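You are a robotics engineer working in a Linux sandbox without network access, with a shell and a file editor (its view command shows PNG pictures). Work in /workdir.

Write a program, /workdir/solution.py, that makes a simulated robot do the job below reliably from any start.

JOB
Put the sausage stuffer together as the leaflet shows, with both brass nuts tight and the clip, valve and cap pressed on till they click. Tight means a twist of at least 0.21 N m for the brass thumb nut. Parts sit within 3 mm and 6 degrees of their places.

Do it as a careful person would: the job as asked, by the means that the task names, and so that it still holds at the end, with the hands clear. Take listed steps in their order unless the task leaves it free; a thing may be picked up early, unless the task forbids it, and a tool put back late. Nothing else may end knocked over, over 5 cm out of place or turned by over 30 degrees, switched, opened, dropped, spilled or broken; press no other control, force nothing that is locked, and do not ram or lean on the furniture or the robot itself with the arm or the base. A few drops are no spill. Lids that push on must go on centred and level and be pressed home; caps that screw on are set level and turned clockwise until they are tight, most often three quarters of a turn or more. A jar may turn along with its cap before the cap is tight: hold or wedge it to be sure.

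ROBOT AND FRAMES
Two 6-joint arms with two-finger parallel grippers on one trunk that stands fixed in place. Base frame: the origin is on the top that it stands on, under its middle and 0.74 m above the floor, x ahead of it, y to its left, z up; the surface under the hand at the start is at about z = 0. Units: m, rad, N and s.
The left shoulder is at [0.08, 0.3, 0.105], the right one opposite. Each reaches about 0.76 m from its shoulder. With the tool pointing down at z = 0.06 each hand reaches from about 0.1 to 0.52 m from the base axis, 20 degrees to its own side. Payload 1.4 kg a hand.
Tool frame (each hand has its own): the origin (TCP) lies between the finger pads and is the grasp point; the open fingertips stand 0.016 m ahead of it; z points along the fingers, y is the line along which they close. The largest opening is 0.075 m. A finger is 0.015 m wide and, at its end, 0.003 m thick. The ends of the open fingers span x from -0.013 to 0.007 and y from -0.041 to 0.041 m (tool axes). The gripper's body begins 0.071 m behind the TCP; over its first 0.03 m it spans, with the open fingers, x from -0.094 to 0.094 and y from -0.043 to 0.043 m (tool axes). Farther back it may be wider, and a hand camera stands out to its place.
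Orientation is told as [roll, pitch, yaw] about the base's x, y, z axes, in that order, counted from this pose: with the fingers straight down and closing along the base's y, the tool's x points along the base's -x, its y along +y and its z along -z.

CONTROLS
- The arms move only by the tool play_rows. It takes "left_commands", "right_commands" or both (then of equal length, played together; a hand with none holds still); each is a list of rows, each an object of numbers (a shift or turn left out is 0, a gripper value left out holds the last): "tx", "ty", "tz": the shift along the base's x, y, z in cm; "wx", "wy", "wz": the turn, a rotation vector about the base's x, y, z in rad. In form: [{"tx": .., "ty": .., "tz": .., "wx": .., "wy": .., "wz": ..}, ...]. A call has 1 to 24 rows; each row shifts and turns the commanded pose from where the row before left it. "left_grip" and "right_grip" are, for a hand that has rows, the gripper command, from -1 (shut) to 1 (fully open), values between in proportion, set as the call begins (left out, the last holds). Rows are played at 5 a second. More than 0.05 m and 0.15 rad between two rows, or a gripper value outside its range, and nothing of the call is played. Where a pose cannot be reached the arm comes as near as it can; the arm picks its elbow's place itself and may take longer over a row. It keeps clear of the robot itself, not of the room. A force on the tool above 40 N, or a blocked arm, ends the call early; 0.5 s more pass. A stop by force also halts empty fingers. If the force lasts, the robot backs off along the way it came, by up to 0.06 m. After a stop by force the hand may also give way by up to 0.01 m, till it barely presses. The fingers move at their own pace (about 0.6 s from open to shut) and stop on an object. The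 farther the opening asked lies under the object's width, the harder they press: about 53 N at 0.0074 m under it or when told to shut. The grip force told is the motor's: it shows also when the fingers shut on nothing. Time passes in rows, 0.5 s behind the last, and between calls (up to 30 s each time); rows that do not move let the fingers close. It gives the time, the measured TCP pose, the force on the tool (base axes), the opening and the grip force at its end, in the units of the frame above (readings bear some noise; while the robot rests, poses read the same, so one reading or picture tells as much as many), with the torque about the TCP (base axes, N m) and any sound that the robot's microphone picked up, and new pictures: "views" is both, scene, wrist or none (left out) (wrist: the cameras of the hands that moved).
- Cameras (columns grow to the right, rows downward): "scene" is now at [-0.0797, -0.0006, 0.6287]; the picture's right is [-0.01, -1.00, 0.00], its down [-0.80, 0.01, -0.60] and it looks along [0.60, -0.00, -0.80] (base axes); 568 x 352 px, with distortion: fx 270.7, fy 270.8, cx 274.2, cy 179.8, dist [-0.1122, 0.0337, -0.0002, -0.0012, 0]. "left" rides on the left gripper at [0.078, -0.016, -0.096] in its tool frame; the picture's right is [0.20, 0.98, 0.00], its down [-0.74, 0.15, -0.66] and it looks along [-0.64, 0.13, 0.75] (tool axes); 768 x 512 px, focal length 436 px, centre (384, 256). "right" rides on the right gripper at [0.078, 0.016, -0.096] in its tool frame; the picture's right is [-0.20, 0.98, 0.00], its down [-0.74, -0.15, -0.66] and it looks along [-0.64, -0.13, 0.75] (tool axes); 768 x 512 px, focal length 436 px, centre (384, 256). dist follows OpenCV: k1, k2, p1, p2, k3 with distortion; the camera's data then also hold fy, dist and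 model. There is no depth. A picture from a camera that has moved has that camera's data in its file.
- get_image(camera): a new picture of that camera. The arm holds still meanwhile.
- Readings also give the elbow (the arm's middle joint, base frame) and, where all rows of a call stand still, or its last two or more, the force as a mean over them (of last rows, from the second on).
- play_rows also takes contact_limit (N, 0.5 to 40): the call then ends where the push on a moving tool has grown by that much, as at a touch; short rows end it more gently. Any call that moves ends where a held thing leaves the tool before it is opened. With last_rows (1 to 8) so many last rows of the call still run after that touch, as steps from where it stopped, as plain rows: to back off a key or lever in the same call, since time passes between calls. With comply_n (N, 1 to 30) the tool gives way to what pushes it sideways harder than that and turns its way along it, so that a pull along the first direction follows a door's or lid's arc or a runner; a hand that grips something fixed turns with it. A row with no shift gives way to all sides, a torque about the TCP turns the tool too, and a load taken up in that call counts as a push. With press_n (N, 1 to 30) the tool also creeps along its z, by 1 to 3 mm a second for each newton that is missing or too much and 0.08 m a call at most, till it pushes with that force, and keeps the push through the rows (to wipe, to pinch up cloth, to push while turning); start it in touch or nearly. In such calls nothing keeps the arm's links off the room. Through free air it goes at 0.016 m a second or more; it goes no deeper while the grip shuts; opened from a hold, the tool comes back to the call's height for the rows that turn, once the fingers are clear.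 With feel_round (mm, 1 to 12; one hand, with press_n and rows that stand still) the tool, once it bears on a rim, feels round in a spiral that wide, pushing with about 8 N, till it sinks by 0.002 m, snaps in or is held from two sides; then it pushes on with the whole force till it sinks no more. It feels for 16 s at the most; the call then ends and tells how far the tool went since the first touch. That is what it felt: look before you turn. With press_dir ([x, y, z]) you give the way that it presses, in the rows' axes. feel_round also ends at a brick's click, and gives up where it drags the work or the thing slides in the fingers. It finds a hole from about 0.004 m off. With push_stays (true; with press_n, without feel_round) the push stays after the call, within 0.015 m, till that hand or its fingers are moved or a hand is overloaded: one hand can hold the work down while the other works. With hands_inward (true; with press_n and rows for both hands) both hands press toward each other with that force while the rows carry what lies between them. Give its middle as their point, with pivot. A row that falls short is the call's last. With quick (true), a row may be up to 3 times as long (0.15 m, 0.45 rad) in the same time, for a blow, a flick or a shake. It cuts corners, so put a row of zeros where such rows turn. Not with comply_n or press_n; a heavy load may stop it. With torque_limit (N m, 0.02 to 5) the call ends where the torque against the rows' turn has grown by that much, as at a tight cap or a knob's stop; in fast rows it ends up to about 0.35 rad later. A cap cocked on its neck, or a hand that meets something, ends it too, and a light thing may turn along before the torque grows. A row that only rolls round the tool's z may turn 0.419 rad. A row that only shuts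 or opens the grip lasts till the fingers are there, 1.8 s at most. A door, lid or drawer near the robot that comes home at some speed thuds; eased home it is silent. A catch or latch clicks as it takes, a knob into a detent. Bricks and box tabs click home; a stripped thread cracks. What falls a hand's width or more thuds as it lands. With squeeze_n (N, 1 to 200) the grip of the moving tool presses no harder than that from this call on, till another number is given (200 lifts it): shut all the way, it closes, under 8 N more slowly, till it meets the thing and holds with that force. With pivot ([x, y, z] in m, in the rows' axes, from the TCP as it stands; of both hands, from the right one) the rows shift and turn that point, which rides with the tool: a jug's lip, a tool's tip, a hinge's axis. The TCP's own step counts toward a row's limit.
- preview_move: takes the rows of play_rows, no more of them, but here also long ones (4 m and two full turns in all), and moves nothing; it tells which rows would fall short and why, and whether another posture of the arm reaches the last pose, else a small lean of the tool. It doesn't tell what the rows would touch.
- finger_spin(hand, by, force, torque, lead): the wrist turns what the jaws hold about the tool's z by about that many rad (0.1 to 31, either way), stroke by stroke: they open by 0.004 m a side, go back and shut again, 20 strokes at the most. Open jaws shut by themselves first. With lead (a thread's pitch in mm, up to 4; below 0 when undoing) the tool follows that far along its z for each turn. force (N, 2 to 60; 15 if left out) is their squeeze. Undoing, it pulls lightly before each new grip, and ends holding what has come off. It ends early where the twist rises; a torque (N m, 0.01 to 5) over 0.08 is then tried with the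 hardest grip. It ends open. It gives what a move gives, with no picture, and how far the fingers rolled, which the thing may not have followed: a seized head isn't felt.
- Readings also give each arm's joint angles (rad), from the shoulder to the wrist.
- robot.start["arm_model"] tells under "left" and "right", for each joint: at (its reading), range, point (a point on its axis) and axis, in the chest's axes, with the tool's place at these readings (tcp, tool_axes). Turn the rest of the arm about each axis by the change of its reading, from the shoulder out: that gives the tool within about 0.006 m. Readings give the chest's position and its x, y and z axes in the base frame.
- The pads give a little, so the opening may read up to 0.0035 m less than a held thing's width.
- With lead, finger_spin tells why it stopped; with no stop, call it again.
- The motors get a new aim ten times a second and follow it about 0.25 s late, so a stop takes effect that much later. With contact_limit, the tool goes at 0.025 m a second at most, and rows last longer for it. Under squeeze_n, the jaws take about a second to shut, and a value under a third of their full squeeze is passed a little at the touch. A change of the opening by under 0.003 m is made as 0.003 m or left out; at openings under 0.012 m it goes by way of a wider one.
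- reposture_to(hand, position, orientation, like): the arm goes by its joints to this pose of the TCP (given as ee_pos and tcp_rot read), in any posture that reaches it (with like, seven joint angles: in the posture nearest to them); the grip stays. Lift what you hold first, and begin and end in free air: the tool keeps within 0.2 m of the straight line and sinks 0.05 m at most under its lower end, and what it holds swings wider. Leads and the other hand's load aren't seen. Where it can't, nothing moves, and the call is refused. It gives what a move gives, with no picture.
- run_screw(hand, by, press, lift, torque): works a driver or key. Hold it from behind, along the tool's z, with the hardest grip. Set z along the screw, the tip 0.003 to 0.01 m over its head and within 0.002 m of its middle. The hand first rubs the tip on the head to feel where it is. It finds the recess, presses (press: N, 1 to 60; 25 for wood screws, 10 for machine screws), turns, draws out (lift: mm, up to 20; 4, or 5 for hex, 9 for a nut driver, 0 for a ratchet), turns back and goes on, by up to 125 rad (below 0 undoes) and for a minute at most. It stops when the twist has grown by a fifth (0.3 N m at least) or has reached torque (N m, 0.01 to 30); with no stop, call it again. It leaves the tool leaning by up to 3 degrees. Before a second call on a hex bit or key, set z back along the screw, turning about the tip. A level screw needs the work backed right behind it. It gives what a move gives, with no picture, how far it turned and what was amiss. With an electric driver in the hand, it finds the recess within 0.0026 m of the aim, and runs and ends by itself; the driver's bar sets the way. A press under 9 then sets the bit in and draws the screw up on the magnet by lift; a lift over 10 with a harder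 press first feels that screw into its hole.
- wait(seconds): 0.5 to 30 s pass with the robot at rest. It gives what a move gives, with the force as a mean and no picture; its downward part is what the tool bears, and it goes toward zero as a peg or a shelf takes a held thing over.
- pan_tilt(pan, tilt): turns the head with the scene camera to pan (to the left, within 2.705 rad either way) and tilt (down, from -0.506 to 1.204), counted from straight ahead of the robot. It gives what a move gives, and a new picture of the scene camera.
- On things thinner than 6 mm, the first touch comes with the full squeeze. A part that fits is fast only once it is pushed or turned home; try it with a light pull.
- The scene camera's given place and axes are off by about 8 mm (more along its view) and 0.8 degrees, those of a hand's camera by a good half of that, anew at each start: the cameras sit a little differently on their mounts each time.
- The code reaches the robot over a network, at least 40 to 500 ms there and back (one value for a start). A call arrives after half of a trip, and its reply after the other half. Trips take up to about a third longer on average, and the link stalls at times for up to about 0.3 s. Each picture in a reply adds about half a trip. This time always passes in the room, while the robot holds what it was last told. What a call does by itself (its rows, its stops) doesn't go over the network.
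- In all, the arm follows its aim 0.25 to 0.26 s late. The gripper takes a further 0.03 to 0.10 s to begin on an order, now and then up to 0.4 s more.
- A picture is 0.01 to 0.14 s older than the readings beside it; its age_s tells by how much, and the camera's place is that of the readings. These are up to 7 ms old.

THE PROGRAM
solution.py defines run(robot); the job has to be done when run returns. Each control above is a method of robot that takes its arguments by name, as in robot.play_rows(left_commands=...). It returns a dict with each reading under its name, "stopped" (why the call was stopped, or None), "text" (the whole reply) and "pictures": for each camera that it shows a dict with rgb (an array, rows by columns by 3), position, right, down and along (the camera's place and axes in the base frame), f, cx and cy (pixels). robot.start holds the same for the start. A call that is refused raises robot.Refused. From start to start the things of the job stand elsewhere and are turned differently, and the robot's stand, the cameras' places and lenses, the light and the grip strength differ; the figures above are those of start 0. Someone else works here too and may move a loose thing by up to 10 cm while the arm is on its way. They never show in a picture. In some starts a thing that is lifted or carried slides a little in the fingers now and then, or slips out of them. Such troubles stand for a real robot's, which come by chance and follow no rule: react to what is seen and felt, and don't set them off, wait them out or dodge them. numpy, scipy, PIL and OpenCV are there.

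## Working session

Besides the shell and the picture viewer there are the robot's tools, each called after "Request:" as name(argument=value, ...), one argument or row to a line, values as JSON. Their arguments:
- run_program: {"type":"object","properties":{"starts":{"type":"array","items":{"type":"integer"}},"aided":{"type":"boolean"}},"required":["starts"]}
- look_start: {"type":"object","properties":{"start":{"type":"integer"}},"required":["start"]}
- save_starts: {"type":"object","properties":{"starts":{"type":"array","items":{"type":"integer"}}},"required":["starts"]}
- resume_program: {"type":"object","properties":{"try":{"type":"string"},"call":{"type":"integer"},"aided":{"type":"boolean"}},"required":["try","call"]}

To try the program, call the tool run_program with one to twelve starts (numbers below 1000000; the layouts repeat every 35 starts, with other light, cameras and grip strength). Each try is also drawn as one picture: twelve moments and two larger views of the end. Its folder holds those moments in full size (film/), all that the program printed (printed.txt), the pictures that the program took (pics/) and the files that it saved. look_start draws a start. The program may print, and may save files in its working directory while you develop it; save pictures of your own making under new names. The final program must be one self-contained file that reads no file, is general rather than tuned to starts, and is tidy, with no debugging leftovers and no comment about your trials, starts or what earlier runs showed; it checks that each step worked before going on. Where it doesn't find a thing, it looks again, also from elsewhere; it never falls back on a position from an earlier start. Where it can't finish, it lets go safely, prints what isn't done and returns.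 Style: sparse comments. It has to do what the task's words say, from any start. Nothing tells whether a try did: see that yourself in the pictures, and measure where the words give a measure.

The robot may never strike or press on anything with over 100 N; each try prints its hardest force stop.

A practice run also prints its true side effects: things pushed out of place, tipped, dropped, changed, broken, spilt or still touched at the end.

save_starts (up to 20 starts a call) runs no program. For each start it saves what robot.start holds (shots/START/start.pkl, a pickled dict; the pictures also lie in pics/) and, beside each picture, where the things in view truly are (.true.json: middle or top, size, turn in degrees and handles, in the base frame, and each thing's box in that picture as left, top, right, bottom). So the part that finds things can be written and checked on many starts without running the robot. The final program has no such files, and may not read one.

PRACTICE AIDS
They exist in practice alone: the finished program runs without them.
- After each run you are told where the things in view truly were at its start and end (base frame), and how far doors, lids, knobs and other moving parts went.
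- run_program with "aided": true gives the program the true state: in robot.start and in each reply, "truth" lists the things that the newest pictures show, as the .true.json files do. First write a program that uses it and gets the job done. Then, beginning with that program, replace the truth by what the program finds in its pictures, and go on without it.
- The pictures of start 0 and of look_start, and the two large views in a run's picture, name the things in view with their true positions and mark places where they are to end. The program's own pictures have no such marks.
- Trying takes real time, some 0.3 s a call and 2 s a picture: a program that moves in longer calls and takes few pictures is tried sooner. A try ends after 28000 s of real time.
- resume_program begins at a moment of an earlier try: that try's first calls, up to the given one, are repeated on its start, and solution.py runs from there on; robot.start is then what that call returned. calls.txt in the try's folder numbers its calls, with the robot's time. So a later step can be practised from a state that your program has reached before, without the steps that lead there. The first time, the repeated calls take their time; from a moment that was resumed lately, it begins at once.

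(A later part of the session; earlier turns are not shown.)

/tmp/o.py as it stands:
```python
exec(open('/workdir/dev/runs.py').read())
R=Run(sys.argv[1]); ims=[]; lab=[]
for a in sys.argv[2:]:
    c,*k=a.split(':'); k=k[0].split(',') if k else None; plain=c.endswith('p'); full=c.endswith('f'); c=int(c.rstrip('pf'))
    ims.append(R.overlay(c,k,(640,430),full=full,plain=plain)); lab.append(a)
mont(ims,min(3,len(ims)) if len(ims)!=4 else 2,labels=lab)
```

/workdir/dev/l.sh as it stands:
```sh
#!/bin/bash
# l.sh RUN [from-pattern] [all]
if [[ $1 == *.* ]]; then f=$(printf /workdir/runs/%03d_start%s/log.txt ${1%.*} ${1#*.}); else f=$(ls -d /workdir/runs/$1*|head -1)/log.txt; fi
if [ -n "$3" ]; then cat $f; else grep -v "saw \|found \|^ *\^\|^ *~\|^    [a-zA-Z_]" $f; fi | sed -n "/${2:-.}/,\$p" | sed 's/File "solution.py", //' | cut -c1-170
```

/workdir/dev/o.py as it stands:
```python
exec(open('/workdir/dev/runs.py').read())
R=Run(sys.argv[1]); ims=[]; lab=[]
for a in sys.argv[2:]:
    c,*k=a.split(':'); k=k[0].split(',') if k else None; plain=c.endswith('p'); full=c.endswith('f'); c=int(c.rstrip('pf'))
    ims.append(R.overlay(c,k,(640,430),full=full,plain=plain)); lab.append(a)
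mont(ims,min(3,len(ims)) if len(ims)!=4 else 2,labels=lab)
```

```bash
cd /workdir && dev/l.sh 44.380 "= valve" | sed -n '1,/^#660/p' | cut -c1-130; python3 dev/o.py 44.380 601:valve,piston 602:valve,piston 611:valve,piston 612:valve,piston 626:valve,piston 627:valve,piston
```

```text
#569 901s ===== valve
#570 901s move valve right False 
#581 935s pick valve [-0.6 -0.2 -0.2 | 0.1 0.4 -0.2] opening 42.00
#583 938s       MISSED board sup 0.60 col 0.84 len 629 sur 31.7  
#583 938s pick valve [-0.5 -0.3 -0.0 | 0.1 0.7 -0.3] opening 42.00
#585 942s at grasp [-0.38  0.41  0.46]
#586 943s width 12.40 14
#588 945s       MISSED nut sup 0.12 col 0.71 len 655 sur 0.6  
#588 945s       MISSED board sup 0.10 col 0.74 len 598 sur 3.3  
#602 967s look valve [-0.9 -0.6 37.4 | -0.8 0.2 0.0]
#606 971s look valve [-0.6 2.1 15.6 | 0.3 0.1 -0.0]
#609 974s look valve [0.3 0.2 7.5 | 0.1 -0.1 -0.0]
#612 977s look valve [-1.2 1.7 5.1 | 1.1 1.1 -0.0]
#612 977s probe False in by -0.36
#613 980s    rub 0 [ 1.28 -1.77 -0.  ] 3 [-0.4 1.5 3.4 | 0.6 0.2 -0.0] [ 3.12 -1.42  5.3 ]
#614 981s    rub 1 [ 0.52 -1.39 -0.  ] 4.50 [0.0 2.0 3.2 | 0.9 0.4 -0.0] [-3.54  1.88  7.9 ]
#615 982s    rub 2 [ 0.   -1.66 -0.  ] 6.00 [-1.8 0.6 2.8 | 0.4 -0.0 -0.0] [2.85 0.04 7.1 ]
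#616 984s    rub 3 [ 1.38 -0.24 -0.  ] 5.87 [2.5 2.4 2.7 | 0.7 -0.5 -0.0] [-4.91 -0.94  9.2 ]
#617 985s    rub 4 [-3.28 -2.49 -0.  ] 3.87 [-2.1 -0.4 3.0 | 0.9 0.0 -0.0] [0.05 3.43 7.4 ]
#618 986s    rub 5 [ 1.56 -0.27 -0.  ] 1.87 [0.2 1.0 3.1 | 0.9 -0.2 -0.0] [ 0.05 -2.24  6.9 ]
#619 988s    rub 6 [-0.16 -2.09 -0.  ] 0.62 [-0.0 1.0 2.9 | 0.9 -0.1 -0.0] [-1.35  0.41  8.2 ]
#620 989s    rub 7 [ 0.92 -1.79 -0.  ] 2.12 [0.1 1.1 2.5 | 1.1 0.2 -0.0] [-3.76 -0.72  9.  ]
#621 991s    rub 8 [ 1.23 -1.02 -0.  ] 3.62 [0.8 1.7 2.3 | 1.2 0.1 -0.0] [-2.56 -0.81  9.2 ]
#622 992s    rub 9 [ 0.17 -0.59 -0.  ] 5.12 [0.2 1.7 2.4 | 1.0 0.0 -0.0] [ 0.27 -3.39  8.5 ]
#623 993s    rub 10 [-0.49 -0.13 -0.  ] 5.77 [-0.7 1.7 3.0 | 0.8 -0.1 -0.0] [ 5.97 -5.12  7.69]
#624 995s    rub 11 [-0.85 -0.69 -0.  ] 4.70 [-4.0 1.8 2.8 | 0.7 -0.0 -0.0] [ 1.7  -0.18  9.  ]
#627 996s look valve [-3.4 2.5 5.2 | 1.1 0.0 -0.0]
#627 996s coaxed 11 [-3.4 2.5 5.2 | 1.1 0.0 -0.0]
#631 999s look valve [-2.1 -0.1 9.3 | -0.3 -0.4 0.0]
#634 1002s look valve [-1.8 -0.1 9.0 | -0.2 -0.2 0.0]
#637 1005s look valve [-0.6 1.8 4.8 | 0.8 0.6 -0.0]
#637 1005s probe False in by -0.05
#638 1007s    rub 0 [ 0.61 -1.83 -0.  ] 3 [0.1 1.7 3.4 | 0.5 0.4 -0.0] [ 2.01 -1.44  5.6 ]
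#639 1009s    rub 1 [ 0.07 -1.59 -0.  ] 4.50 [-1.4 0.1 2.8 | 0.4 0.3 -0.0] [2.62 1.2  7.1 ]
#640 1010s    rub 2 [ 1.37  0.22 -0.  ] 4.10 [1.4 1.7 3.0 | 0.6 0.1 -0.0] [-2.09 -3.03  7.99]
#641 1012s    rub 3 [-1.74 -1.34 -0.  ] 2.10 [-1.2 0.9 3.0 | 0.4 -0.0 -0.0] [ 4.7  -1.05  6.  ]
#642 1013s    rub 4 [ 0.55 -0.97 -0.  ] 1.12 [-1.2 0.3 2.1 | 0.5 -0.1 -0.0] [ 0.18 -0.85  8.1 ]
#643 1014s    rub 5 [ 0.65 -0.96 -0.  ] 1.48 [-0.9 0.7 2.3 | 0.6 0.1 -0.0] [ 0.61 -0.01  7.3 ]
#644 1016s    rub 6 [ 0.97 -1.78 -0.  ] 2.98 [-0.5 0.9 1.9 | 0.7 0.2 -0.0] [-2.72  0.71  7.4 ]
#645 1017s    rub 7 [ 1.46 -1.69 -0.  ] 4.48 [0.1 0.8 1.5 | 1.0 0.3 -0.0] [-3.11  1.48  7.2 ]
#646 1019s    rub 8 [ 1.28 -0.68 -0.  ] 5.98 [3.7 2.0 1.8 | 0.8 -0.2 -0.0] [-5.46 -0.69  9.  ]
#647 1020s    rub 9 [-2.78 -0.79 -0.  ] 3.98 [1.4 2.1 2.9 | 0.5 -0.0 -0.0] [ 5.65 -3.42  5.89]
#648 1021s    rub 10 [-1.69 -0.41 -0.  ] 4.57 [-0.5 1.8 2.6 | 0.3 0.1 -0.0] [ 7.33 -2.37  6.39]
#649 1023s    rub 11 [-1.05 -0.76 -0.  ] 3.81 [-2.5 1.0 2.3 | 0.5 0.3 -0.0] [1.87 0.91 8.  ]
#650 1024s    rub 12 [ 0.53 -1.37 -0.  ] 2.00 [-1.7 1.1 2.4 | 0.7 0.3 -0.0] [-1.04  1.05  8.7 ]
#651 1026s    rub 13 [ 0.44 -2.98 -0.  ] 3.42 [-2.1 0.7 2.5 | 0.9 0.5 -0.0] [-2.15  5.68  8.01]
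#652 1027s    rub 14 [ 2.57 -3.12 -0.  ] 4.92 [-0.9 -0.6 1.4 | 1.0 0.4 -0.0] [-3.37  1.72  7.2 ]
#653 1028s    rub 15 [ 3.1  -0.83 -0.  ] 6.42 [2.9 0.6 1.0 | 1.0 0.1 -0.0] [-4.26 -1.38  8.1 ]
#656 1029s look valve [1.2 1.2 4.9 | 1.3 0.4 -0.0]
#656 1029s coaxed 15 [1.2 1.2 4.9 | 1.3 0.4 -0.0]
#660 1033s look valve [1.1 -0.6 6.8 | -0.7 -0.7 -0.0]
```

```bash
cd /workdir && python3 dev/o.py 44.380 601:valve,piston 608:valve,piston 611:valve,piston 602:valve,piston 609:valve,piston 612:valve,piston
```

```text
(no output)
```

View /tmp/m.png

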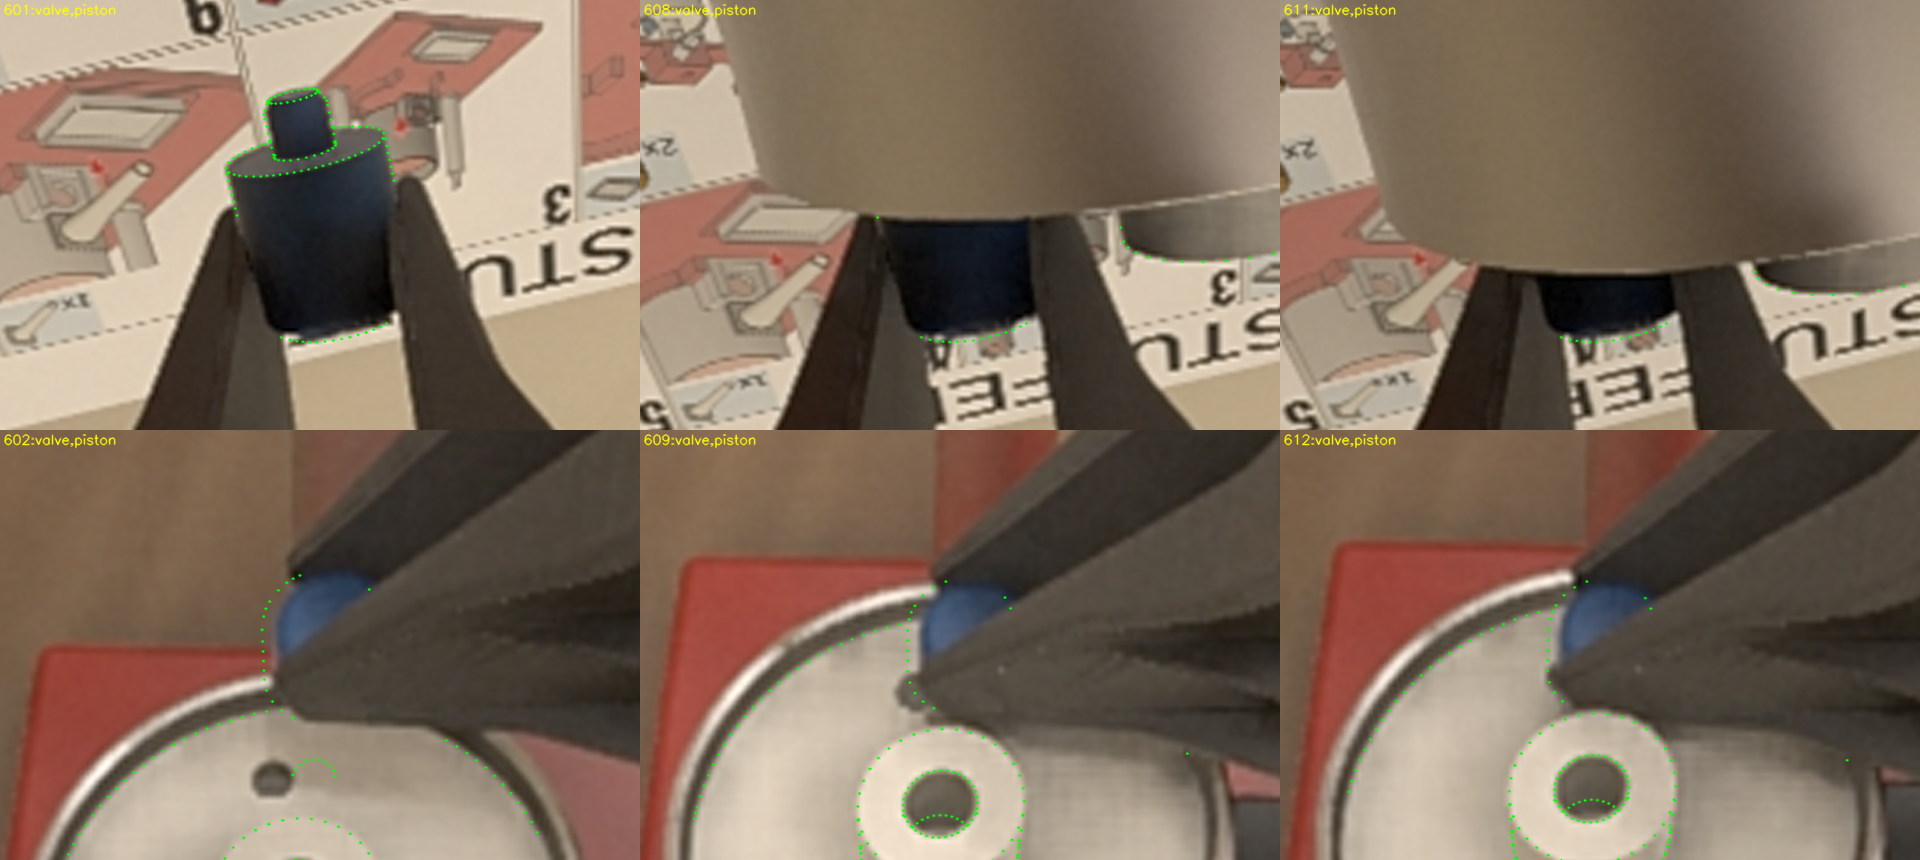

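```bash
cd /workdir && cat dev/py.py; dev/l.sh 44.380 "= piston" | sed '/===== valve/q' | cut -c1-130; grep -n "piston" runs/044_start380/log.txt | head -40 | cut -c1-140; sed -n 1,358p src/f_vision.py | grep -n "^class \|^def " 
```

```text
"""py.py RUN lo hi : true / estimated piston yaw (relative to frame) and valve angle"""
exec(open('/workdir/dev/runs.py').read())
R=Run(sys.argv[1]); last=None; fy=None; out=[]
for c,l in R.looks.items():
    tr={t['name']:t for t in R.byc[c][2].get('truth') or []}
    if 'stuffer frame' in tr: fy=tr['stuffer frame']['yaw']
    if int(sys.argv[2])<=c<=int(sys.argv[3]) and 'piston' in tr:
        w=World(R); restore(w,dict(l[4],P=l[3]['P'].astype(float)))
        E=inv(w['frame'].T)@w['piston'].T; s=w['piston'].slot
        v=tr.get('air valve')
        out.append('%d%s %d/%.0f±%.0f%s'%(c,l[1][0],tr['piston']['yaw']-fy,np.arctan2(E[1,0],E[0,0])/DEG,np.sqrt(l[3]['P'][s,s][5,5])/DEG,' z%.0f t%d'%(v['centre'][2]/MM,v['tilt']) if v else ''))
print(' | '.join(out))
#504 815s ===== piston
#505 815s move piston left False 
#516 836s pick piston [0.0 -0.0 -0.0 | 0.0 -0.0 0.0] opening 29.00
#518 841s pick piston [-0.1 -0.2 0.0 | 0.2 -0.0 0.4] opening 29.00
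#522 848s at grasp [ 1.46 -0.34  0.83]
#523 849s width 20.50 22
#539 870s look piston [1.7 -0.8 52.5 | 0.1 0.1 -0.0]
#543 874s look piston [-0.5 -0.2 26.5 | -0.2 0.1 0.3]
#546 876s look piston [0.3 0.5 24.0 | 0.0 -0.0 0.1]
#547 879s    reply: stopped in row 4 (left hand): the force on the tool changed by as much as was asked
#550 880s look piston [-0.8 -2.0 22.0 | -0.0 0.0 0.0]
#550 880s probe True in by 0.01
#551 882s    rub 0 [0.78 1.99 0.  ] 3 [-1.1 0.3 20.6 | 0.3 0.2 0.2] [1.82 1.34 1.5 ]
#552 883s    rub 1 [ 1.23 -0.12  0.  ] 2.77 [0.1 -0.6 18.5 | -0.4 -0.1 0.1] [-3.09 -5.   -4.19]
#553 885s    rub 2 [-0.14  0.86 -0.  ] 2.15 [-1.2 -0.2 16.5 | -0.2 0.4 0.1] [ 0.77 -0.22  0.2 ]
#556 886s look piston [-0.7 -0.9 17.6 | -0.2 0.1 0.1]
#556 886s coaxed 2 [-0.7 -0.9 17.6 | -0.2 0.1 0.1]
#559 889s look piston [-0.2 -0.0 1.2 | 0.1 -0.2 -0.3]
#559 889s slid False
#560 892s pressed 6.00 [ 2.7 -1.8  5.2] [-1.0 -0.4 -0.4 | 0.0 -0.0 -0.2]
#561 893s pressed 11.00 [-2.7  0.9  8. ] [-1.2 -0.2 -1.5 | 0.1 -0.0 -0.2]
#562 894s pressed 16.00 [-0.1 -0.6 17.2] [-1.6 -0.1 -2.7 | 0.3 0.0 -0.3]
#565 895s look piston [-0.6 -0.3 0.2 | 0.0 -0.1 -0.0]
#569 901s look piston [-0.7 -0.4 0.1 | -0.2 -0.1 0.3]
#569 901s ===== valve
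32:#34 77s       cand piston sup 0.85 col 0.92 len 391 sur 1.1 shown 0.69 apart 0.99 [501.55 452.77  17.44]
33:#34 77s       cand piston sup 0.19 col 0.33 len 620 sur 0.1 shown 1.00 apart 0.87 [257.03 461.08  18.04]
34:#34 77s rivals piston switched [0, -6, -6] 19
35:#34 77s FOUND piston [501.05 452.41  18.  ] sup 0.85 col 0.92 len 391 sur 1.1 19
80:#62 151s rivals piston switched [0, -5, -5] 19
85:#74 176s inspect piston left
86:#75 176s       saw piston sup 0.79 col 0.51 len 1165 sur 6.4  [-0.4 -0.2 -0.2 | 0.1 -0.1 -6.1]
87:#80 191s inspect piston left
88:#81 191s       saw piston sup 0.79 col 0.88 len 1260 sur 1.9  [0.0 0.1 -0.0 | -0.1 0.2 -0.0]
509:#504 815s ===== piston
510:#505 815s move piston left False 
511:#516 836s       saw piston sup 0.83 col 0.94 len 1099 sur 0.5  [0.0 -0.1 -0.0 | -0.0 -0.0 -0.0]
512:#516 836s pick piston [0.0 -0.0 -0.0 | 0.0 -0.0 0.0] opening 29.00
513:#518 841s       saw piston sup 0.80 col 0.91 len 1457 sur 0.7  [0.2 -0.1 0.0 | -0.0 -0.0 -0.4]
514:#518 841s pick piston [-0.1 -0.2 0.0 | 0.2 -0.0 0.4] opening 29.00
517:#525 851s       saw piston sup 0.79 col 0.93 len 1514 sur 0.9  [-0.1 -0.0 0.1 | 0.0 -0.1 -3.0]
518:#531 860s       saw piston sup 0.74 col 0.91 len 1514 sur 0.0  [-0.0 -0.1 0.0 | -0.1 -0.0 -0.0]
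520:#538 870s       saw piston sup 0.74 col 0.89 len 1514 sur 0.0  [0.0 -0.0 0.0 | -0.0 -0.0 -0.0]
522:#539 870s       saw piston sup 0.76 col 0.66 len 523 sur 0.9  [0.1 0.2 -0.2 | 0.0 0.1 -0.0]
523:#539 870s look piston [1.7 -0.8 52.5 | 0.1 0.1 -0.0]
525:#542 874s       saw piston sup 0.76 col 0.90 len 1514 sur 0.5  [-0.0 -0.0 0.0 | -0.0 -0.1 0.1]
527:#543 874s       saw piston sup 0.79 col 0.69 len 467 sur 0.7  [0.1 0.1 -0.2 | 0.0 0.1 0.1]
528:#543 874s look piston [-0.5 -0.2 26.5 | -0.2 0.1 0.3]
530:#545 876s       saw piston sup 0.76 col 0.88 len 1514 sur 0.9  [-0.0 -0.0 0.0 | -0.0 -0.1 -0.1]
532:#546 876s       saw piston sup 0.79 col 0.71 len 455 sur 0.4  [0.0 0.0 -0.1 | 0.0 0.1 0.1]
533:#546 876s look piston [0.3 0.5 24.0 | 0.0 -0.0 0.1]
536:#549 880s       saw piston sup 0.72 col 0.90 len 1525 sur 1.0  [-0.0 -0.0 0.1 | -0.0 -0.1 0.1]
538:#550 880s       saw piston sup 0.80 col 0.63 len 421 sur 0.5  [0.1 0.2 -0.1 | 0.0 0.1 -0.0]
539:#550 880s look piston [-0.8 -2.0 22.0 | -0.0 0.0 0.0]
545:#555 886s       saw piston sup 0.77 col 0.87 len 1248 sur 0.9  [-0.1 -0.1 0.1 | -0.1 -0.0 0.1]
547:#556 886s       saw piston sup 0.82 col 0.73 len 371 sur 0.2  [0.1 0.1 -0.1 | 0.0 0.1 -0.0]
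548:#556 886s look piston [-0.7 -0.9 17.6 | -0.2 0.1 0.1]
551:#558 889s       saw piston sup 0.74 col 0.90 len 622 sur 0.2  [0.1 0.1 0.1 | 0.0 -0.2 -0.1]
553:#559 889s       saw piston sup 0.78 col 0.75 len 126 sur 0.1  [-0.1 -0.1 0.0 | -0.0 0.0 -0.2]
554:#559 889s look piston [-0.2 -0.0 1.2 | 0.1 -0.2 -0.3]
560:#564 895s       saw piston sup 0.71 col 0.88 len 608 sur 1.2  [-0.1 -0.2 -0.0 | -0.6 0.3 0.5]
562:#565 895s       saw piston sup 0.76 col 0.72 len 123 sur 0.2  [-0.1 -0.1 0.0 | -0.1 0.0 -0.0]
563:#565 895s look piston [-0.6 -0.3 0.2 | 0.0 -0.1 -0.0]
565:#568 901s       saw piston sup 0.80 col 0.96 len 688 sur 0.1  [-0.0 -0.0 -0.0 | -0.2 -0.1 0.3]
567:#569 901s       saw piston sup 0.80 col 0.86 len 245 sur 0.2  [-0.0 -0.1 0.0 | 0.0 0.0 0.0]
16:def tint(tones):
21:class Picture:
117:class Camera(Node):
139:def hidden(points, blockers, slack=1.5 * MM):
147:class Edges:
203:def showing_patches(picture, shape, T, blockers):
213:def even_draw(weights, count):
217:class Template:
237:class Sighting:
288:def sight(picture, shape, prior, covariance, blockers):
327:def rib_marks(picture, points):
337:def rod_slip(picture, T, pivot, hinge, blockers):
```

```bash
cd /workdir && python3 dev/o.py 44.380 75:piston 81:piston 516:piston 518:piston 525:piston 539:piston 568:piston 569:piston 602:piston; sed -n 139,326p src/f_vision.py
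```

```text
def hidden(points, blockers, slack=1.5 * MM):
    """Which points in a camera's frame lie behind one of the (mesh, pose) blockers."""
    behind = np.zeros(len(points), bool)
    for mesh, T in blockers:
        behind |= mesh.first_hit(T, points / points[:, 2:]) < points[:, 2] - slack
    return behind


class Edges:
    """Sample points on the lines that one body shows in a picture."""

    def __init__(self, picture, mesh, T, blockers, anywhere=False):
        spacing = np.clip(picture.f * mesh.radius / max(norm(apply(T, mesh.centre)), 0.05) / 20, 2, 7)
        index = mesh.outline(inv(T)[:3, 3])
        ends = apply(T, mesh.ends[index])
        length = np.minimum(norm(np.diff(picture.project(ends), axis=1)[:, 0]), 1200)
        count = np.where((ends[..., 2] > 0.02).all(1), np.maximum(np.round(length / spacing), 1), 0).astype(int)
        k = np.repeat(np.arange(len(index)), count)
        t = (np.arange(len(k)) - np.repeat(np.cumsum(count) - count, count) + 0.5) / count[k]
        p = ends[k, 0] + (ends[k, 1] - ends[k, 0]) * t[:, None]
        keep = picture.contains(picture.project(p)) | anywhere
        k, p = k[keep], p[keep]
        normal = unit(np.cross(ends[k, 0], ends[k, 1])[:, :2])
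        aside = np.c_[normal, np.zeros(len(p))] * p[:, 2:] / picture.f
        behind_itself = hidden(np.r_[p + 0.4 * aside, p - 0.4 * aside], [(mesh, T)]).reshape(2, -1).all(0)
        keep = ~behind_itself & ~hidden(np.r_[p + 2.5 * aside, p - 2.5 * aside], blockers).reshape(2, -1).any(0)
        self.points, self.normal, self.pixels = apply(inv(T), p[keep]), normal[keep], picture.project(p[keep])
        self.length = (length[k] / count[k])[keep]
        self.length /= self.crowding(spacing)

    def crowding(self, spacing):
        """How many lines run through each sample, so that coinciding ones count once."""
        i, j = cKDTree(self.pixels).query_pairs(2.5 * spacing, output_type='ndarray').T
        i, j = np.r_[i, j], np.r_[j, i]
        d = self.pixels[i] - self.pixels[j]
        nearness = np.exp(-((d / spacing) ** 2).sum(1) / 2 - ((d * self.normal[i]).sum(1) / 1.2) ** 2 / 2)
        total = self.length + np.bincount(i, nearness * self.length[j], len(self.length))
        return np.maximum(total / (2.5 * spacing), 1)

    def search(self, picture, reach):
        """Finds the strongest steps in tone along each sample's normal."""
        along = self.normal[:, ::-1] * [1, -1]
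        s = np.arange(-reach - 1.5, reach + 1.6, 0.5)
        across = self.pixels[:, None] + s[:, None] * self.normal[:, None]
        tones = sum(cv2.remap(picture.smooth, (across + o * along[:, None]).astype(np.float32), None, cv2.INTER_LINEAR,
                              borderMode=cv2.BORDER_REPLICATE) for o in (-1.5, 0, 1.5)) / 3
        slope = tones[:, 2:] - tones[:, :-2]
        grey = slope.mean(2, keepdims=True)
        g = np.sqrt(grey[..., 0] ** 2 + 2.0 * ((slope - grey) ** 2).sum(2))
        left, mid, right = g[:, :-2], g[:, 1:-1], g[:, 2:]
        peak = np.where((mid > left) & (mid >= right), mid, 0) / (tones[:, 2:-2].mean(2) + 25)
        best = np.argsort(-peak, 1)[:, :4]
        left, mid, right, self.strength = (np.take_along_axis(v, best, 1) for v in (left, mid, right, peak))
        offset = s[2:-2][best] + 0.25 * (left - right) / np.minimum(left - 2 * mid + right, -1e-9) * (self.strength > 0)
        self.found = offset + (self.pixels * self.normal).sum(1)[:, None]

    def residuals(self, picture, T, scale):
        """Distance of each sample to its likeliest step, and how far to trust it."""
        r = self.found - (picture.project(apply(T, self.points)) * self.normal).sum(1)[:, None]
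        trust = self.strength ** 2 / (self.strength ** 2 + 0.03 ** 2) / (1 + (r / scale) ** 2) ** 2
        best = np.argmax(trust * np.sqrt(self.strength), 1)[:, None]
        return np.take_along_axis(r, best, 1)[:, 0], np.take_along_axis(trust, best, 1)[:, 0]


def showing_patches(picture, shape, T, blockers):
    """Surface points in view, with their material and the pixels that each covers."""
    points, normals, colours = shape.patches
    p = apply(T, points)
    facing = -(normals @ T[:3, :3].T * unit(p)).sum(1)
    k = np.flatnonzero((facing > 0.15) & (colours != HOLE) & (p[:, 2] > 0.02) & picture.contains(picture.project(p)))
    k = k[~hidden(p[k], [(shape.mesh, T), *blockers])]
    return points[k], colours[k], facing[k] * (picture.f * shape.mesh.radius / 12 / p[k, 2]) ** 2


def even_draw(weights, count):
    return np.searchsorted(np.cumsum(weights), (np.arange(count) + 0.5) / count * weights.sum())


class Template:
    """A body's edges and colours as a list of lookups in a picture's cue maps."""

    def __init__(self, picture, shape, T, blockers, count=120):
        edges = Edges(picture, shape.mesh, T, blockers)
        patches, colours, areas = showing_patches(picture, shape, T, blockers)
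        self.usable = edges.length.sum() > 25 and len(patches) > 3
        if self.usable:
            e, c = even_draw(edges.length, count), even_draw(areas * np.where(colours == STEEL, 0.3, 1), count // 2)
            bins = np.round(np.arctan2(edges.normal[e, 1], edges.normal[e, 0]) / np.pi * BINS).astype(int) % BINS
            self.points, self.maps = np.r_[edges.points[e], patches[c]], np.r_[bins, BINS + colours[c]]

    def scores(self, picture, T, reach):
        """The match at each shift by two pixels, up to reach such steps either way."""
        spots = np.round(picture.project(apply(T, self.points)) / 2 - 0.25).astype(int) + PAD - reach
        spots = np.clip(spots, 0, picture.size // 2 + 2 * PAD - 2 * reach - 1)
        return sum(picture.cues[m, y:y + 2 * reach + 1, x:x + 2 * reach + 1]
                   for m, (x, y) in zip(self.maps, spots)) / len(spots)


class Sighting:
    """A body's pose in a camera's frame, fitted to its edges from a first guess and under a prior."""

    def __init__(self, picture, shape, prior, covariance, blockers, start, reach):
        self.T, self.merit = start, -1.0
        self.support = self.colour = self.length = self.surprise = self.latitude = 0.0
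        firmness = inv(covariance + spread(0.02, 0.02))
        for reach in [r for r in (10, 6) if r <= reach] + [3.5, 2.5]:
            edges = Edges(picture, shape.mesh, self.T, blockers)
            if edges.length.sum() < 25:
                return
            edges.search(picture, reach)
            for _ in range(4):
                r, trust = edges.residuals(picture, self.T, 0.4 * reach)
                J = np.einsum('ni,nij->nj', edges.normal, picture.pixel_motion(self.T, edges.points))
                J[:, 5] *= not shape.round
                weighted = J.T * trust * edges.length / 4
                information, pull = weighted @ J, weighted @ r
                error = twist_between(prior, self.T)
                self.T = self.T @ nudge(np.linalg.solve(information + firmness, pull - firmness @ error))
        self.edges, self.length = edges, edges.length.sum()
        self.support = trust @ edges.length / self.length
        self.surprise = error @ firmness @ error
        damping = inv(np.eye(6) + information @ self.model_error(picture, shape, edges))
        self.information, self.pull = damping @ information, damping @ (pull + information @ error)
        patches, colours, areas = showing_patches(picture, shape, self.T, blockers)
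        if len(patches):
            areas = areas * np.where(colours == STEEL, 0.3, 1)
            self.colour = picture.material_at(colours, apply(self.T, patches)) @ areas / areas.sum()
        self.merit = self.support + 0.3 * self.colour - 0.004 * self.surprise

    @property
    def evidence(self):
        return self.length * (self.support + 0.2 * self.colour - 0.3) - 0.5 * self.surprise

    def model_error(self, picture, shape, edges):
        """What no number of edge samples averages out; blur mostly falsifies the distance, most of all a rod's."""
        middle = edges.points.mean(0)
        sight = middle - inv(self.T)[:3, 3]
        pixel, size = norm(sight) / picture.f, max(norm(edges.points - middle).mean(), 3 * MM)
        bias = shape.glare + 0.2 * pixel
        error = np.diag(np.r_[[0.4 * shape.glare + 0.2 * pixel] * 3, [bias / size] * 3] ** 2)
        error[:3, :3] += np.outer(sight, sight) * (bias / size) ** 2
        girth = shape.corners[:, 0].max()
        if shape.mesh.radius > 5 * girth:
            for twist in (np.r_[sight, 0, 0, 0], np.r_[0, 0, 0, np.cross(sight, EZ)] / (2 * size)):
                error += np.outer(twist, twist) * (bias / girth) ** 2
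        lever = adjoint(pose(middle))
        return lever @ error @ lever.T


def sight(picture, shape, prior, covariance, blockers):
    """Searches a picture for a body within the uncertainty of its pose; None if it is out of view."""
    template = Template(picture, shape, prior, blockers)
    if not template.usable:
        return None
    motion = picture.pixel_motion(prior, template.points)
    if shape.round:
        motion[..., 5] = 0

    def blur(C):
        return np.sqrt(np.einsum('nij,jk,nik->n', motion, C, motion).mean())

    starts, width = [prior], blur(covariance)
    if width > 2.5:
        shift = motion.mean(0)
        shift_covariance = shift @ covariance @ shift.T + np.eye(2)
        gain = covariance @ shift.T @ inv(shift_covariance)
        rest = covariance - gain @ shift @ covariance
        reach = int(min(1.7 * np.sqrt(np.linalg.eigvalsh(shift_covariance)[1]) + 2, PAD - 5))
        shifts = 2.0 * np.stack(np.meshgrid(*[np.arange(-reach, reach + 1)] * 2), -1)
        penalty = 0.004 * np.einsum('yxi,ij,yxj->yx', shifts, inv(shift_covariance), shifts)
        rng, found, seeds, scale = np.random.default_rng(0), [], np.zeros((1, 6)), 1
        while not found or scale * blur(rest) > 1.5:
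            draws = rng.multivariate_normal(np.zeros(6), rest, int(min(2 * blur(rest) ** 2 + 1, 80)), 'ignore')
            draws[0] = 0
            for draw in scale * draws + np.resize(seeds, draws.shape):
                draw[5] *= not shape.round
                scores = template.scores(picture, prior @ nudge(draw), reach) - penalty
                found.append((scores.max(), draw, gain @ shifts.reshape(-1, 2)[scores.argmax()]))
            found.sort(key=lambda item: -item[0])
            seeds, scale = np.array([draw for _, draw, _ in found[:5]]), scale / 2
        starts = [prior @ nudge(draw + twist) for _, draw, twist in found[:3]]
    reach = 10 if width > 12 else 6 if width > 1.2 else 0
    best = max((Sighting(picture, shape, prior, covariance, blockers, start, reach) for start in starts),
               key=lambda seen: seen.merit)
    best.latitude = np.clip((width - 4) / 10, 0, 1)
    return best
```

View /tmp/m.png

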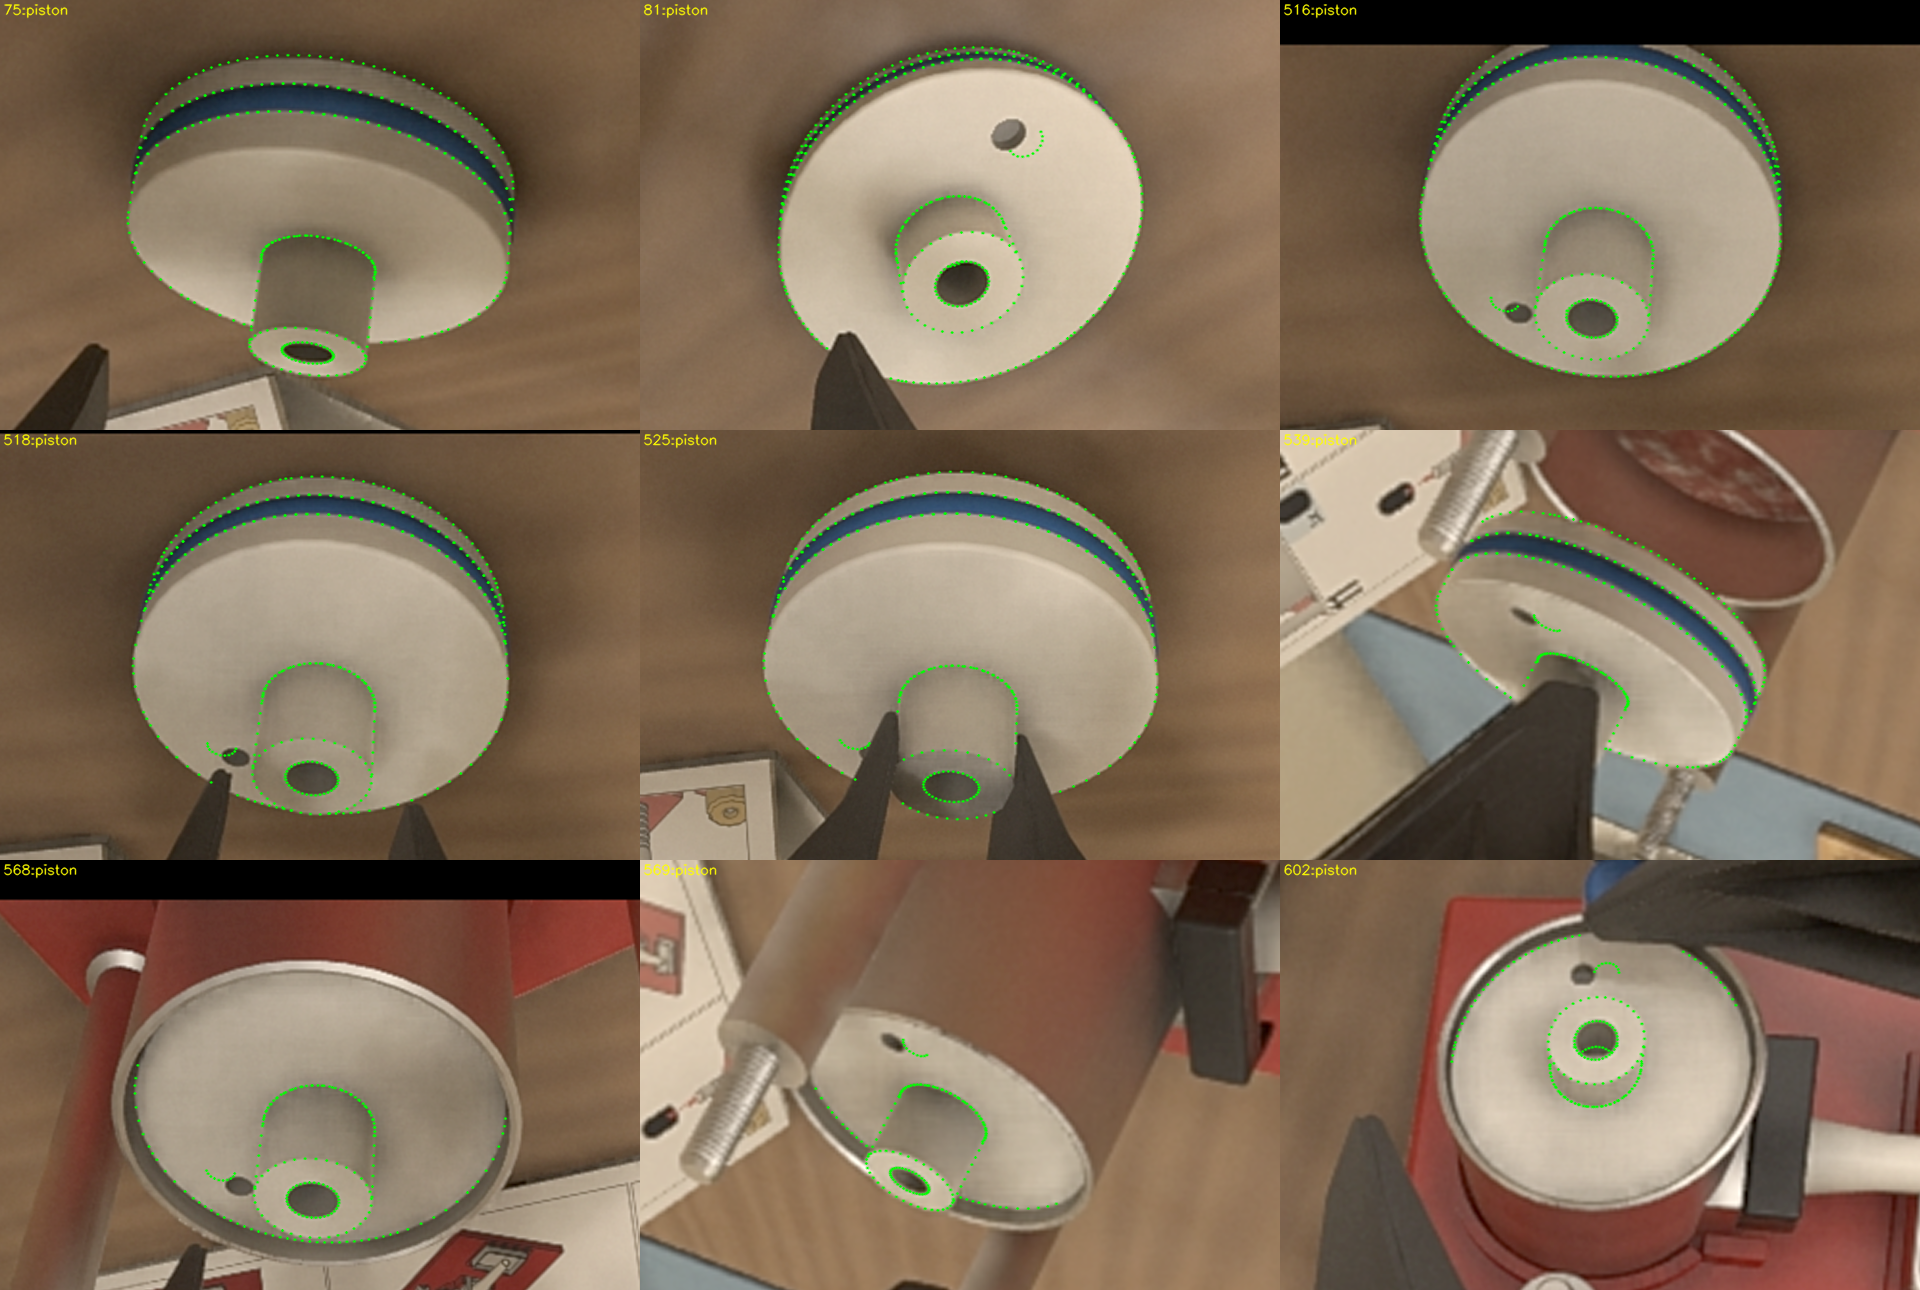

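```bash
cd /workdir && grep -n "\.round\b[^(]" src/*.py | cut -c1-170; grep -n "piston" src/*.py | cut -c1-170; dev/l.sh 44.380 "= crank" | grep -v "   rub\|MISSED\|cand \|search" | cut -c1-130 | head -70
```

```text
src/b_shapes.py:23:        self.alike, self.round, self.sites, self.lean = pose(R=np.array(alike)), len(alike) > 4, sites, lean
src/b_shapes.py:46:        return np.arccos(np.clip(A[:3, 2] @ B[:3, 2] if self.round else (traces.max() - 1) / 2, -1, 1))
src/f_vision.py:294:    if shape.round:
src/j_plan.py:264:        turns = rz(np.arange(0, 1 if shape.round and abs(rest[2, 2]) > 0.9 else 360, step) * DEG)
src/j_plan.py:289:    if not body.shape.round or abs(T[2, 2]) > 0.9:
src/j_plan.py:301:    for T in resting_poses(shape, free_spots(world, body), shape.rests if shape.round else shape.rests[:1]):
src/m_handle.py:195:    if body.shape.round and abs(rest[2, 2]) < 0.9:
src/n_job.py:162:            if not (again and step.body.shape.round and arm.held) or arm.empty or step.engaged:
src/b_shapes.py:94:def piston_shape():
src/b_shapes.py:141:        frame=frame_shape(), barrel=barrel_shape(), horn=horn_shape(), clip=clip_shape(), piston=piston_shape(),
src/h_world.py:5:KINDS = ('frame', 'leaflet', 'board', 'barrel', 'yoke', 'piston', 'crank', 'pan', 'horn', 'clip', 'rod', 'cap',
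src/h_world.py:240:            held.loosen(spread(0.2, (0.25, 0.25, 1.5 if held.kind == 'piston' else 0.25)))
src/i_find.py:10:                yoke=(0.68, 0.2, 0.7), piston=(0.62, 0.5, 0.65), crank=(0.55, 0.3, 0.65), pan=(0.54, 0.45, 0.7),
src/i_find.py:182:        if self.camera is self.world.head and KINDS.index(body.kind) >= KINDS.index('piston'):
src/k_steps.py:54:        error = self.error() * (1, 1, 1, 1, 1, self.body.kind != 'piston')
src/k_steps.py:73:    frame, barrel, piston, yoke, rod = (world[kind] for kind in ('frame', 'barrel', 'piston', 'yoke', 'rod'))
src/k_steps.py:79:            Step('piston', piston, barrel, (0, 0, 73), 22, 12, askew=3),
src/k_steps.py:80:            Step('valve', world['valve'], piston, VENT, 4.8, 32, clicks=True),
src/m_handle.py:257:                base.loosen(base.upright_spread((0.2, 0.2, 0.03), (0.05, 0.05, 3 if base.kind == 'piston' else 0.3)))
src/n_job.py:235:    """Finds from the valve how far the piston was turned while the valve was pressed in."""
src/n_job.py:236:    piston, valve, tried = world['piston'], world['valve'], []
src/n_job.py:237:    piston.loosen(piston.upright_spread(0.1, (0.1, 0.1, 8)))
src/n_job.py:240:        if arm is None or valve in world.look(arm, piston, valve):
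src/n_job.py:243:    note('piston', piston.step.error())
src/n_job.py:256:    piston = world['piston']
src/n_job.py:259:        if step.parent is piston:
src/n_job.py:261:            if not piston.step.seated():
src/n_job.py:262:                do_step(world, piston.step)
#2716 4081s ===== crank
#2717 4081s move crank right True 
#2727 4098s pick crank [-0.4 -0.3 -0.0 | -0.0 -0.0 -0.1] opening 18.20
#2729 4101s pick crank [-0.6 0.0 -0.0 | -0.0 0.0 -0.2] opening 18.20
#2732 4106s at grasp [0.04 0.17 0.41]
#2733 4107s width 4.30 4.20
#2743 4123s    reply: stopped in row 5 (right hand): the force on the tool changed by as much as was asked
#2744 4124s put down [-0.94 -0.22  0.04]
#2748 4128s move crank right False 
#2755 4141s pick crank [0.5 0.7 -0.2 | 0.1 -0.0 0.2] opening 18.20
#2757 4144s pick crank [0.8 0.4 -0.4 | 0.0 0.0 0.1] opening 18.20
#2759 4148s at grasp [-0.39  0.78  0.09]
#2760 4149s width 4.10 4.20
#2775 4168s look crank [-2.1 -56.8 3.5 | 0.5 0.6 0.2]
#2778 4173s look crank [1.2 -32.2 1.0 | 0.6 -0.3 -0.4]
#2781 4180s look crank [1.4 -25.1 -0.0 | 0.1 -0.7 -0.2]
#2782 4188s    reply: stopped in row 7 (right hand): the force on the tool changed by as much as was asked
#2785 4188s look crank [0.5 -20.2 0.2 | -0.8 0.1 -0.2]
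#2785 4188s probe True in by 3.82
#2788 4197s look crank [1.0 0.6 -0.4 | -0.3 -0.2 -0.0]
#2788 4197s slid False
#2792 4206s look crank [-1.8 -2.5 1.9 | 0.4 4.4 0.1]
#2793 4206s move crank right False 
#2801 4219s TROUBLE the crank is not where it was
#2801 4219s LOST crank
#2949 4484s    reply: stopped in row 13 (left hand): the force on the tool passed its limit at 43 N (the readings are from after t
#2950 4484s no view the left arm was stopped on its way: stopped in row 13 (left hand): the force on the tool passed its limit at 
#3061 4681s TROUBLE the crank is nowhere to be seen
#3157 4854s    reply: stopped in row 5 (right hand): the force on the tool passed its limit at 50 N (the readings are from after t
#3158 4855s no view the right arm was stopped on its way: stopped in row 5 (right hand): the force on the tool passed its limit at
#3160 4857s    reply: stopped in row 5 (right hand): the force on the tool passed its limit at 54 N (the readings are from after t
#3161 4858s no view the right arm was stopped on its way: stopped in row 5 (right hand): the force on the tool passed its limit at
#3163 4860s    reply: stopped in row 5 (right hand): the force on the tool passed its limit at 53 N (the readings are from after t
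#3164 4860s no view the right arm was stopped on its way: stopped in row 5 (right hand): the force on the tool passed its limit at
#3330 5154s    reply: stopped in row 3 (right hand): the force on the tool passed its limit at 45 N (the readings are from after t
#3331 5155s no view the right arm was stopped on its way: stopped in row 3 (right hand): the force on the tool passed its limit at
#3346 5178s TROUBLE the crank is nowhere to be seen
#3442 5350s LOST frame
#3457 5381s FOUND frame [346.72 182.72  84.89] sup 0.54 col 0.85 len 1549 sur 3.7 0
#3467 5404s inspect frame left
#3470 5409s inspect frame left
#3481 5426s inspect frame left
#3499 5462s FOUND crank [297.87 138.45 165.95] sup 0.65 col 0.73 len 488 sur 4.9 0
#3504 5476s inspect crank left
#3505 5476s move crank right False 
#3516 5492s pick crank [-0.2 0.1 0.1 | -0.3 -0.1 0.0] opening 18.20
#3518 5495s pick crank [-0.2 0.1 0.1 | -0.4 -0.2 -0.1] opening 18.20
#3523 5503s at grasp [-1.44 -1.02 -1.65]
#3524 5504s width 4.30 4.20
#3539 5519s look crank [8.5 -26.1 12.6 | 3.0 -1.9 -6.0]
#3543 5525s look crank [8.4 -26.0 10.9 | 1.0 -0.5 -5.0]
#3546 5532s look crank [8.8 -25.9 10.2 | -1.0 -0.2 -5.4]
#3547 5538s    reply: stopped in row 3 (right hand): the force on the tool changed by as much as was asked
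#3550 5538s look crank [1.5 -25.9 8.6 | -5.3 -0.4 0.7]
#3550 5538s probe True in by -1.48
#3565 5561s look crank [1.6 -25.6 8.5 | -2.3 2.6 -1.0]
#3565 5561s coaxed 11 [1.6 -25.6 8.5 | -2.3 2.6 -1.0]
#3569 5568s look crank [2.0 -26.2 9.4 | -2.3 3.9 -1.9]
#3572 5576s look crank [1.2 -27.6 10.1 | -1.8 3.5 -1.4]
#3573 5583s    reply: stopped in row 3 (right hand): the force on the tool changed by as much as was asked
#3576 5584s look crank [1.5 -26.9 9.8 | -1.8 3.1 -1.6]
#3576 5584s probe True in by -2.78
#3601 5622s look crank [1.7 -26.1 9.7 | -0.4 0.4 0.1]
#3601 5622s coaxed 21 [1.7 -26.1 9.7 | -0.4 0.4 0.1]
#3605 5630s look crank [1.5 -26.9 9.9 | -0.4 1.0 -0.2]
#3608 5638s look crank [1.0 -28.3 10.4 | -0.5 1.4 -0.4]
#3609 5646s    reply: stopped in row 3 (right hand): the force on the tool changed by as much as was asked
#3612 5647s look crank [1.8 -27.2 9.8 | -0.5 1.3 -0.8]
#3612 5647s probe True in by -3.20
#3617 5659s    reply: stopped in row 3 (right hand): the force on the tool passed its limit at 42 N (the readings are from after t
```

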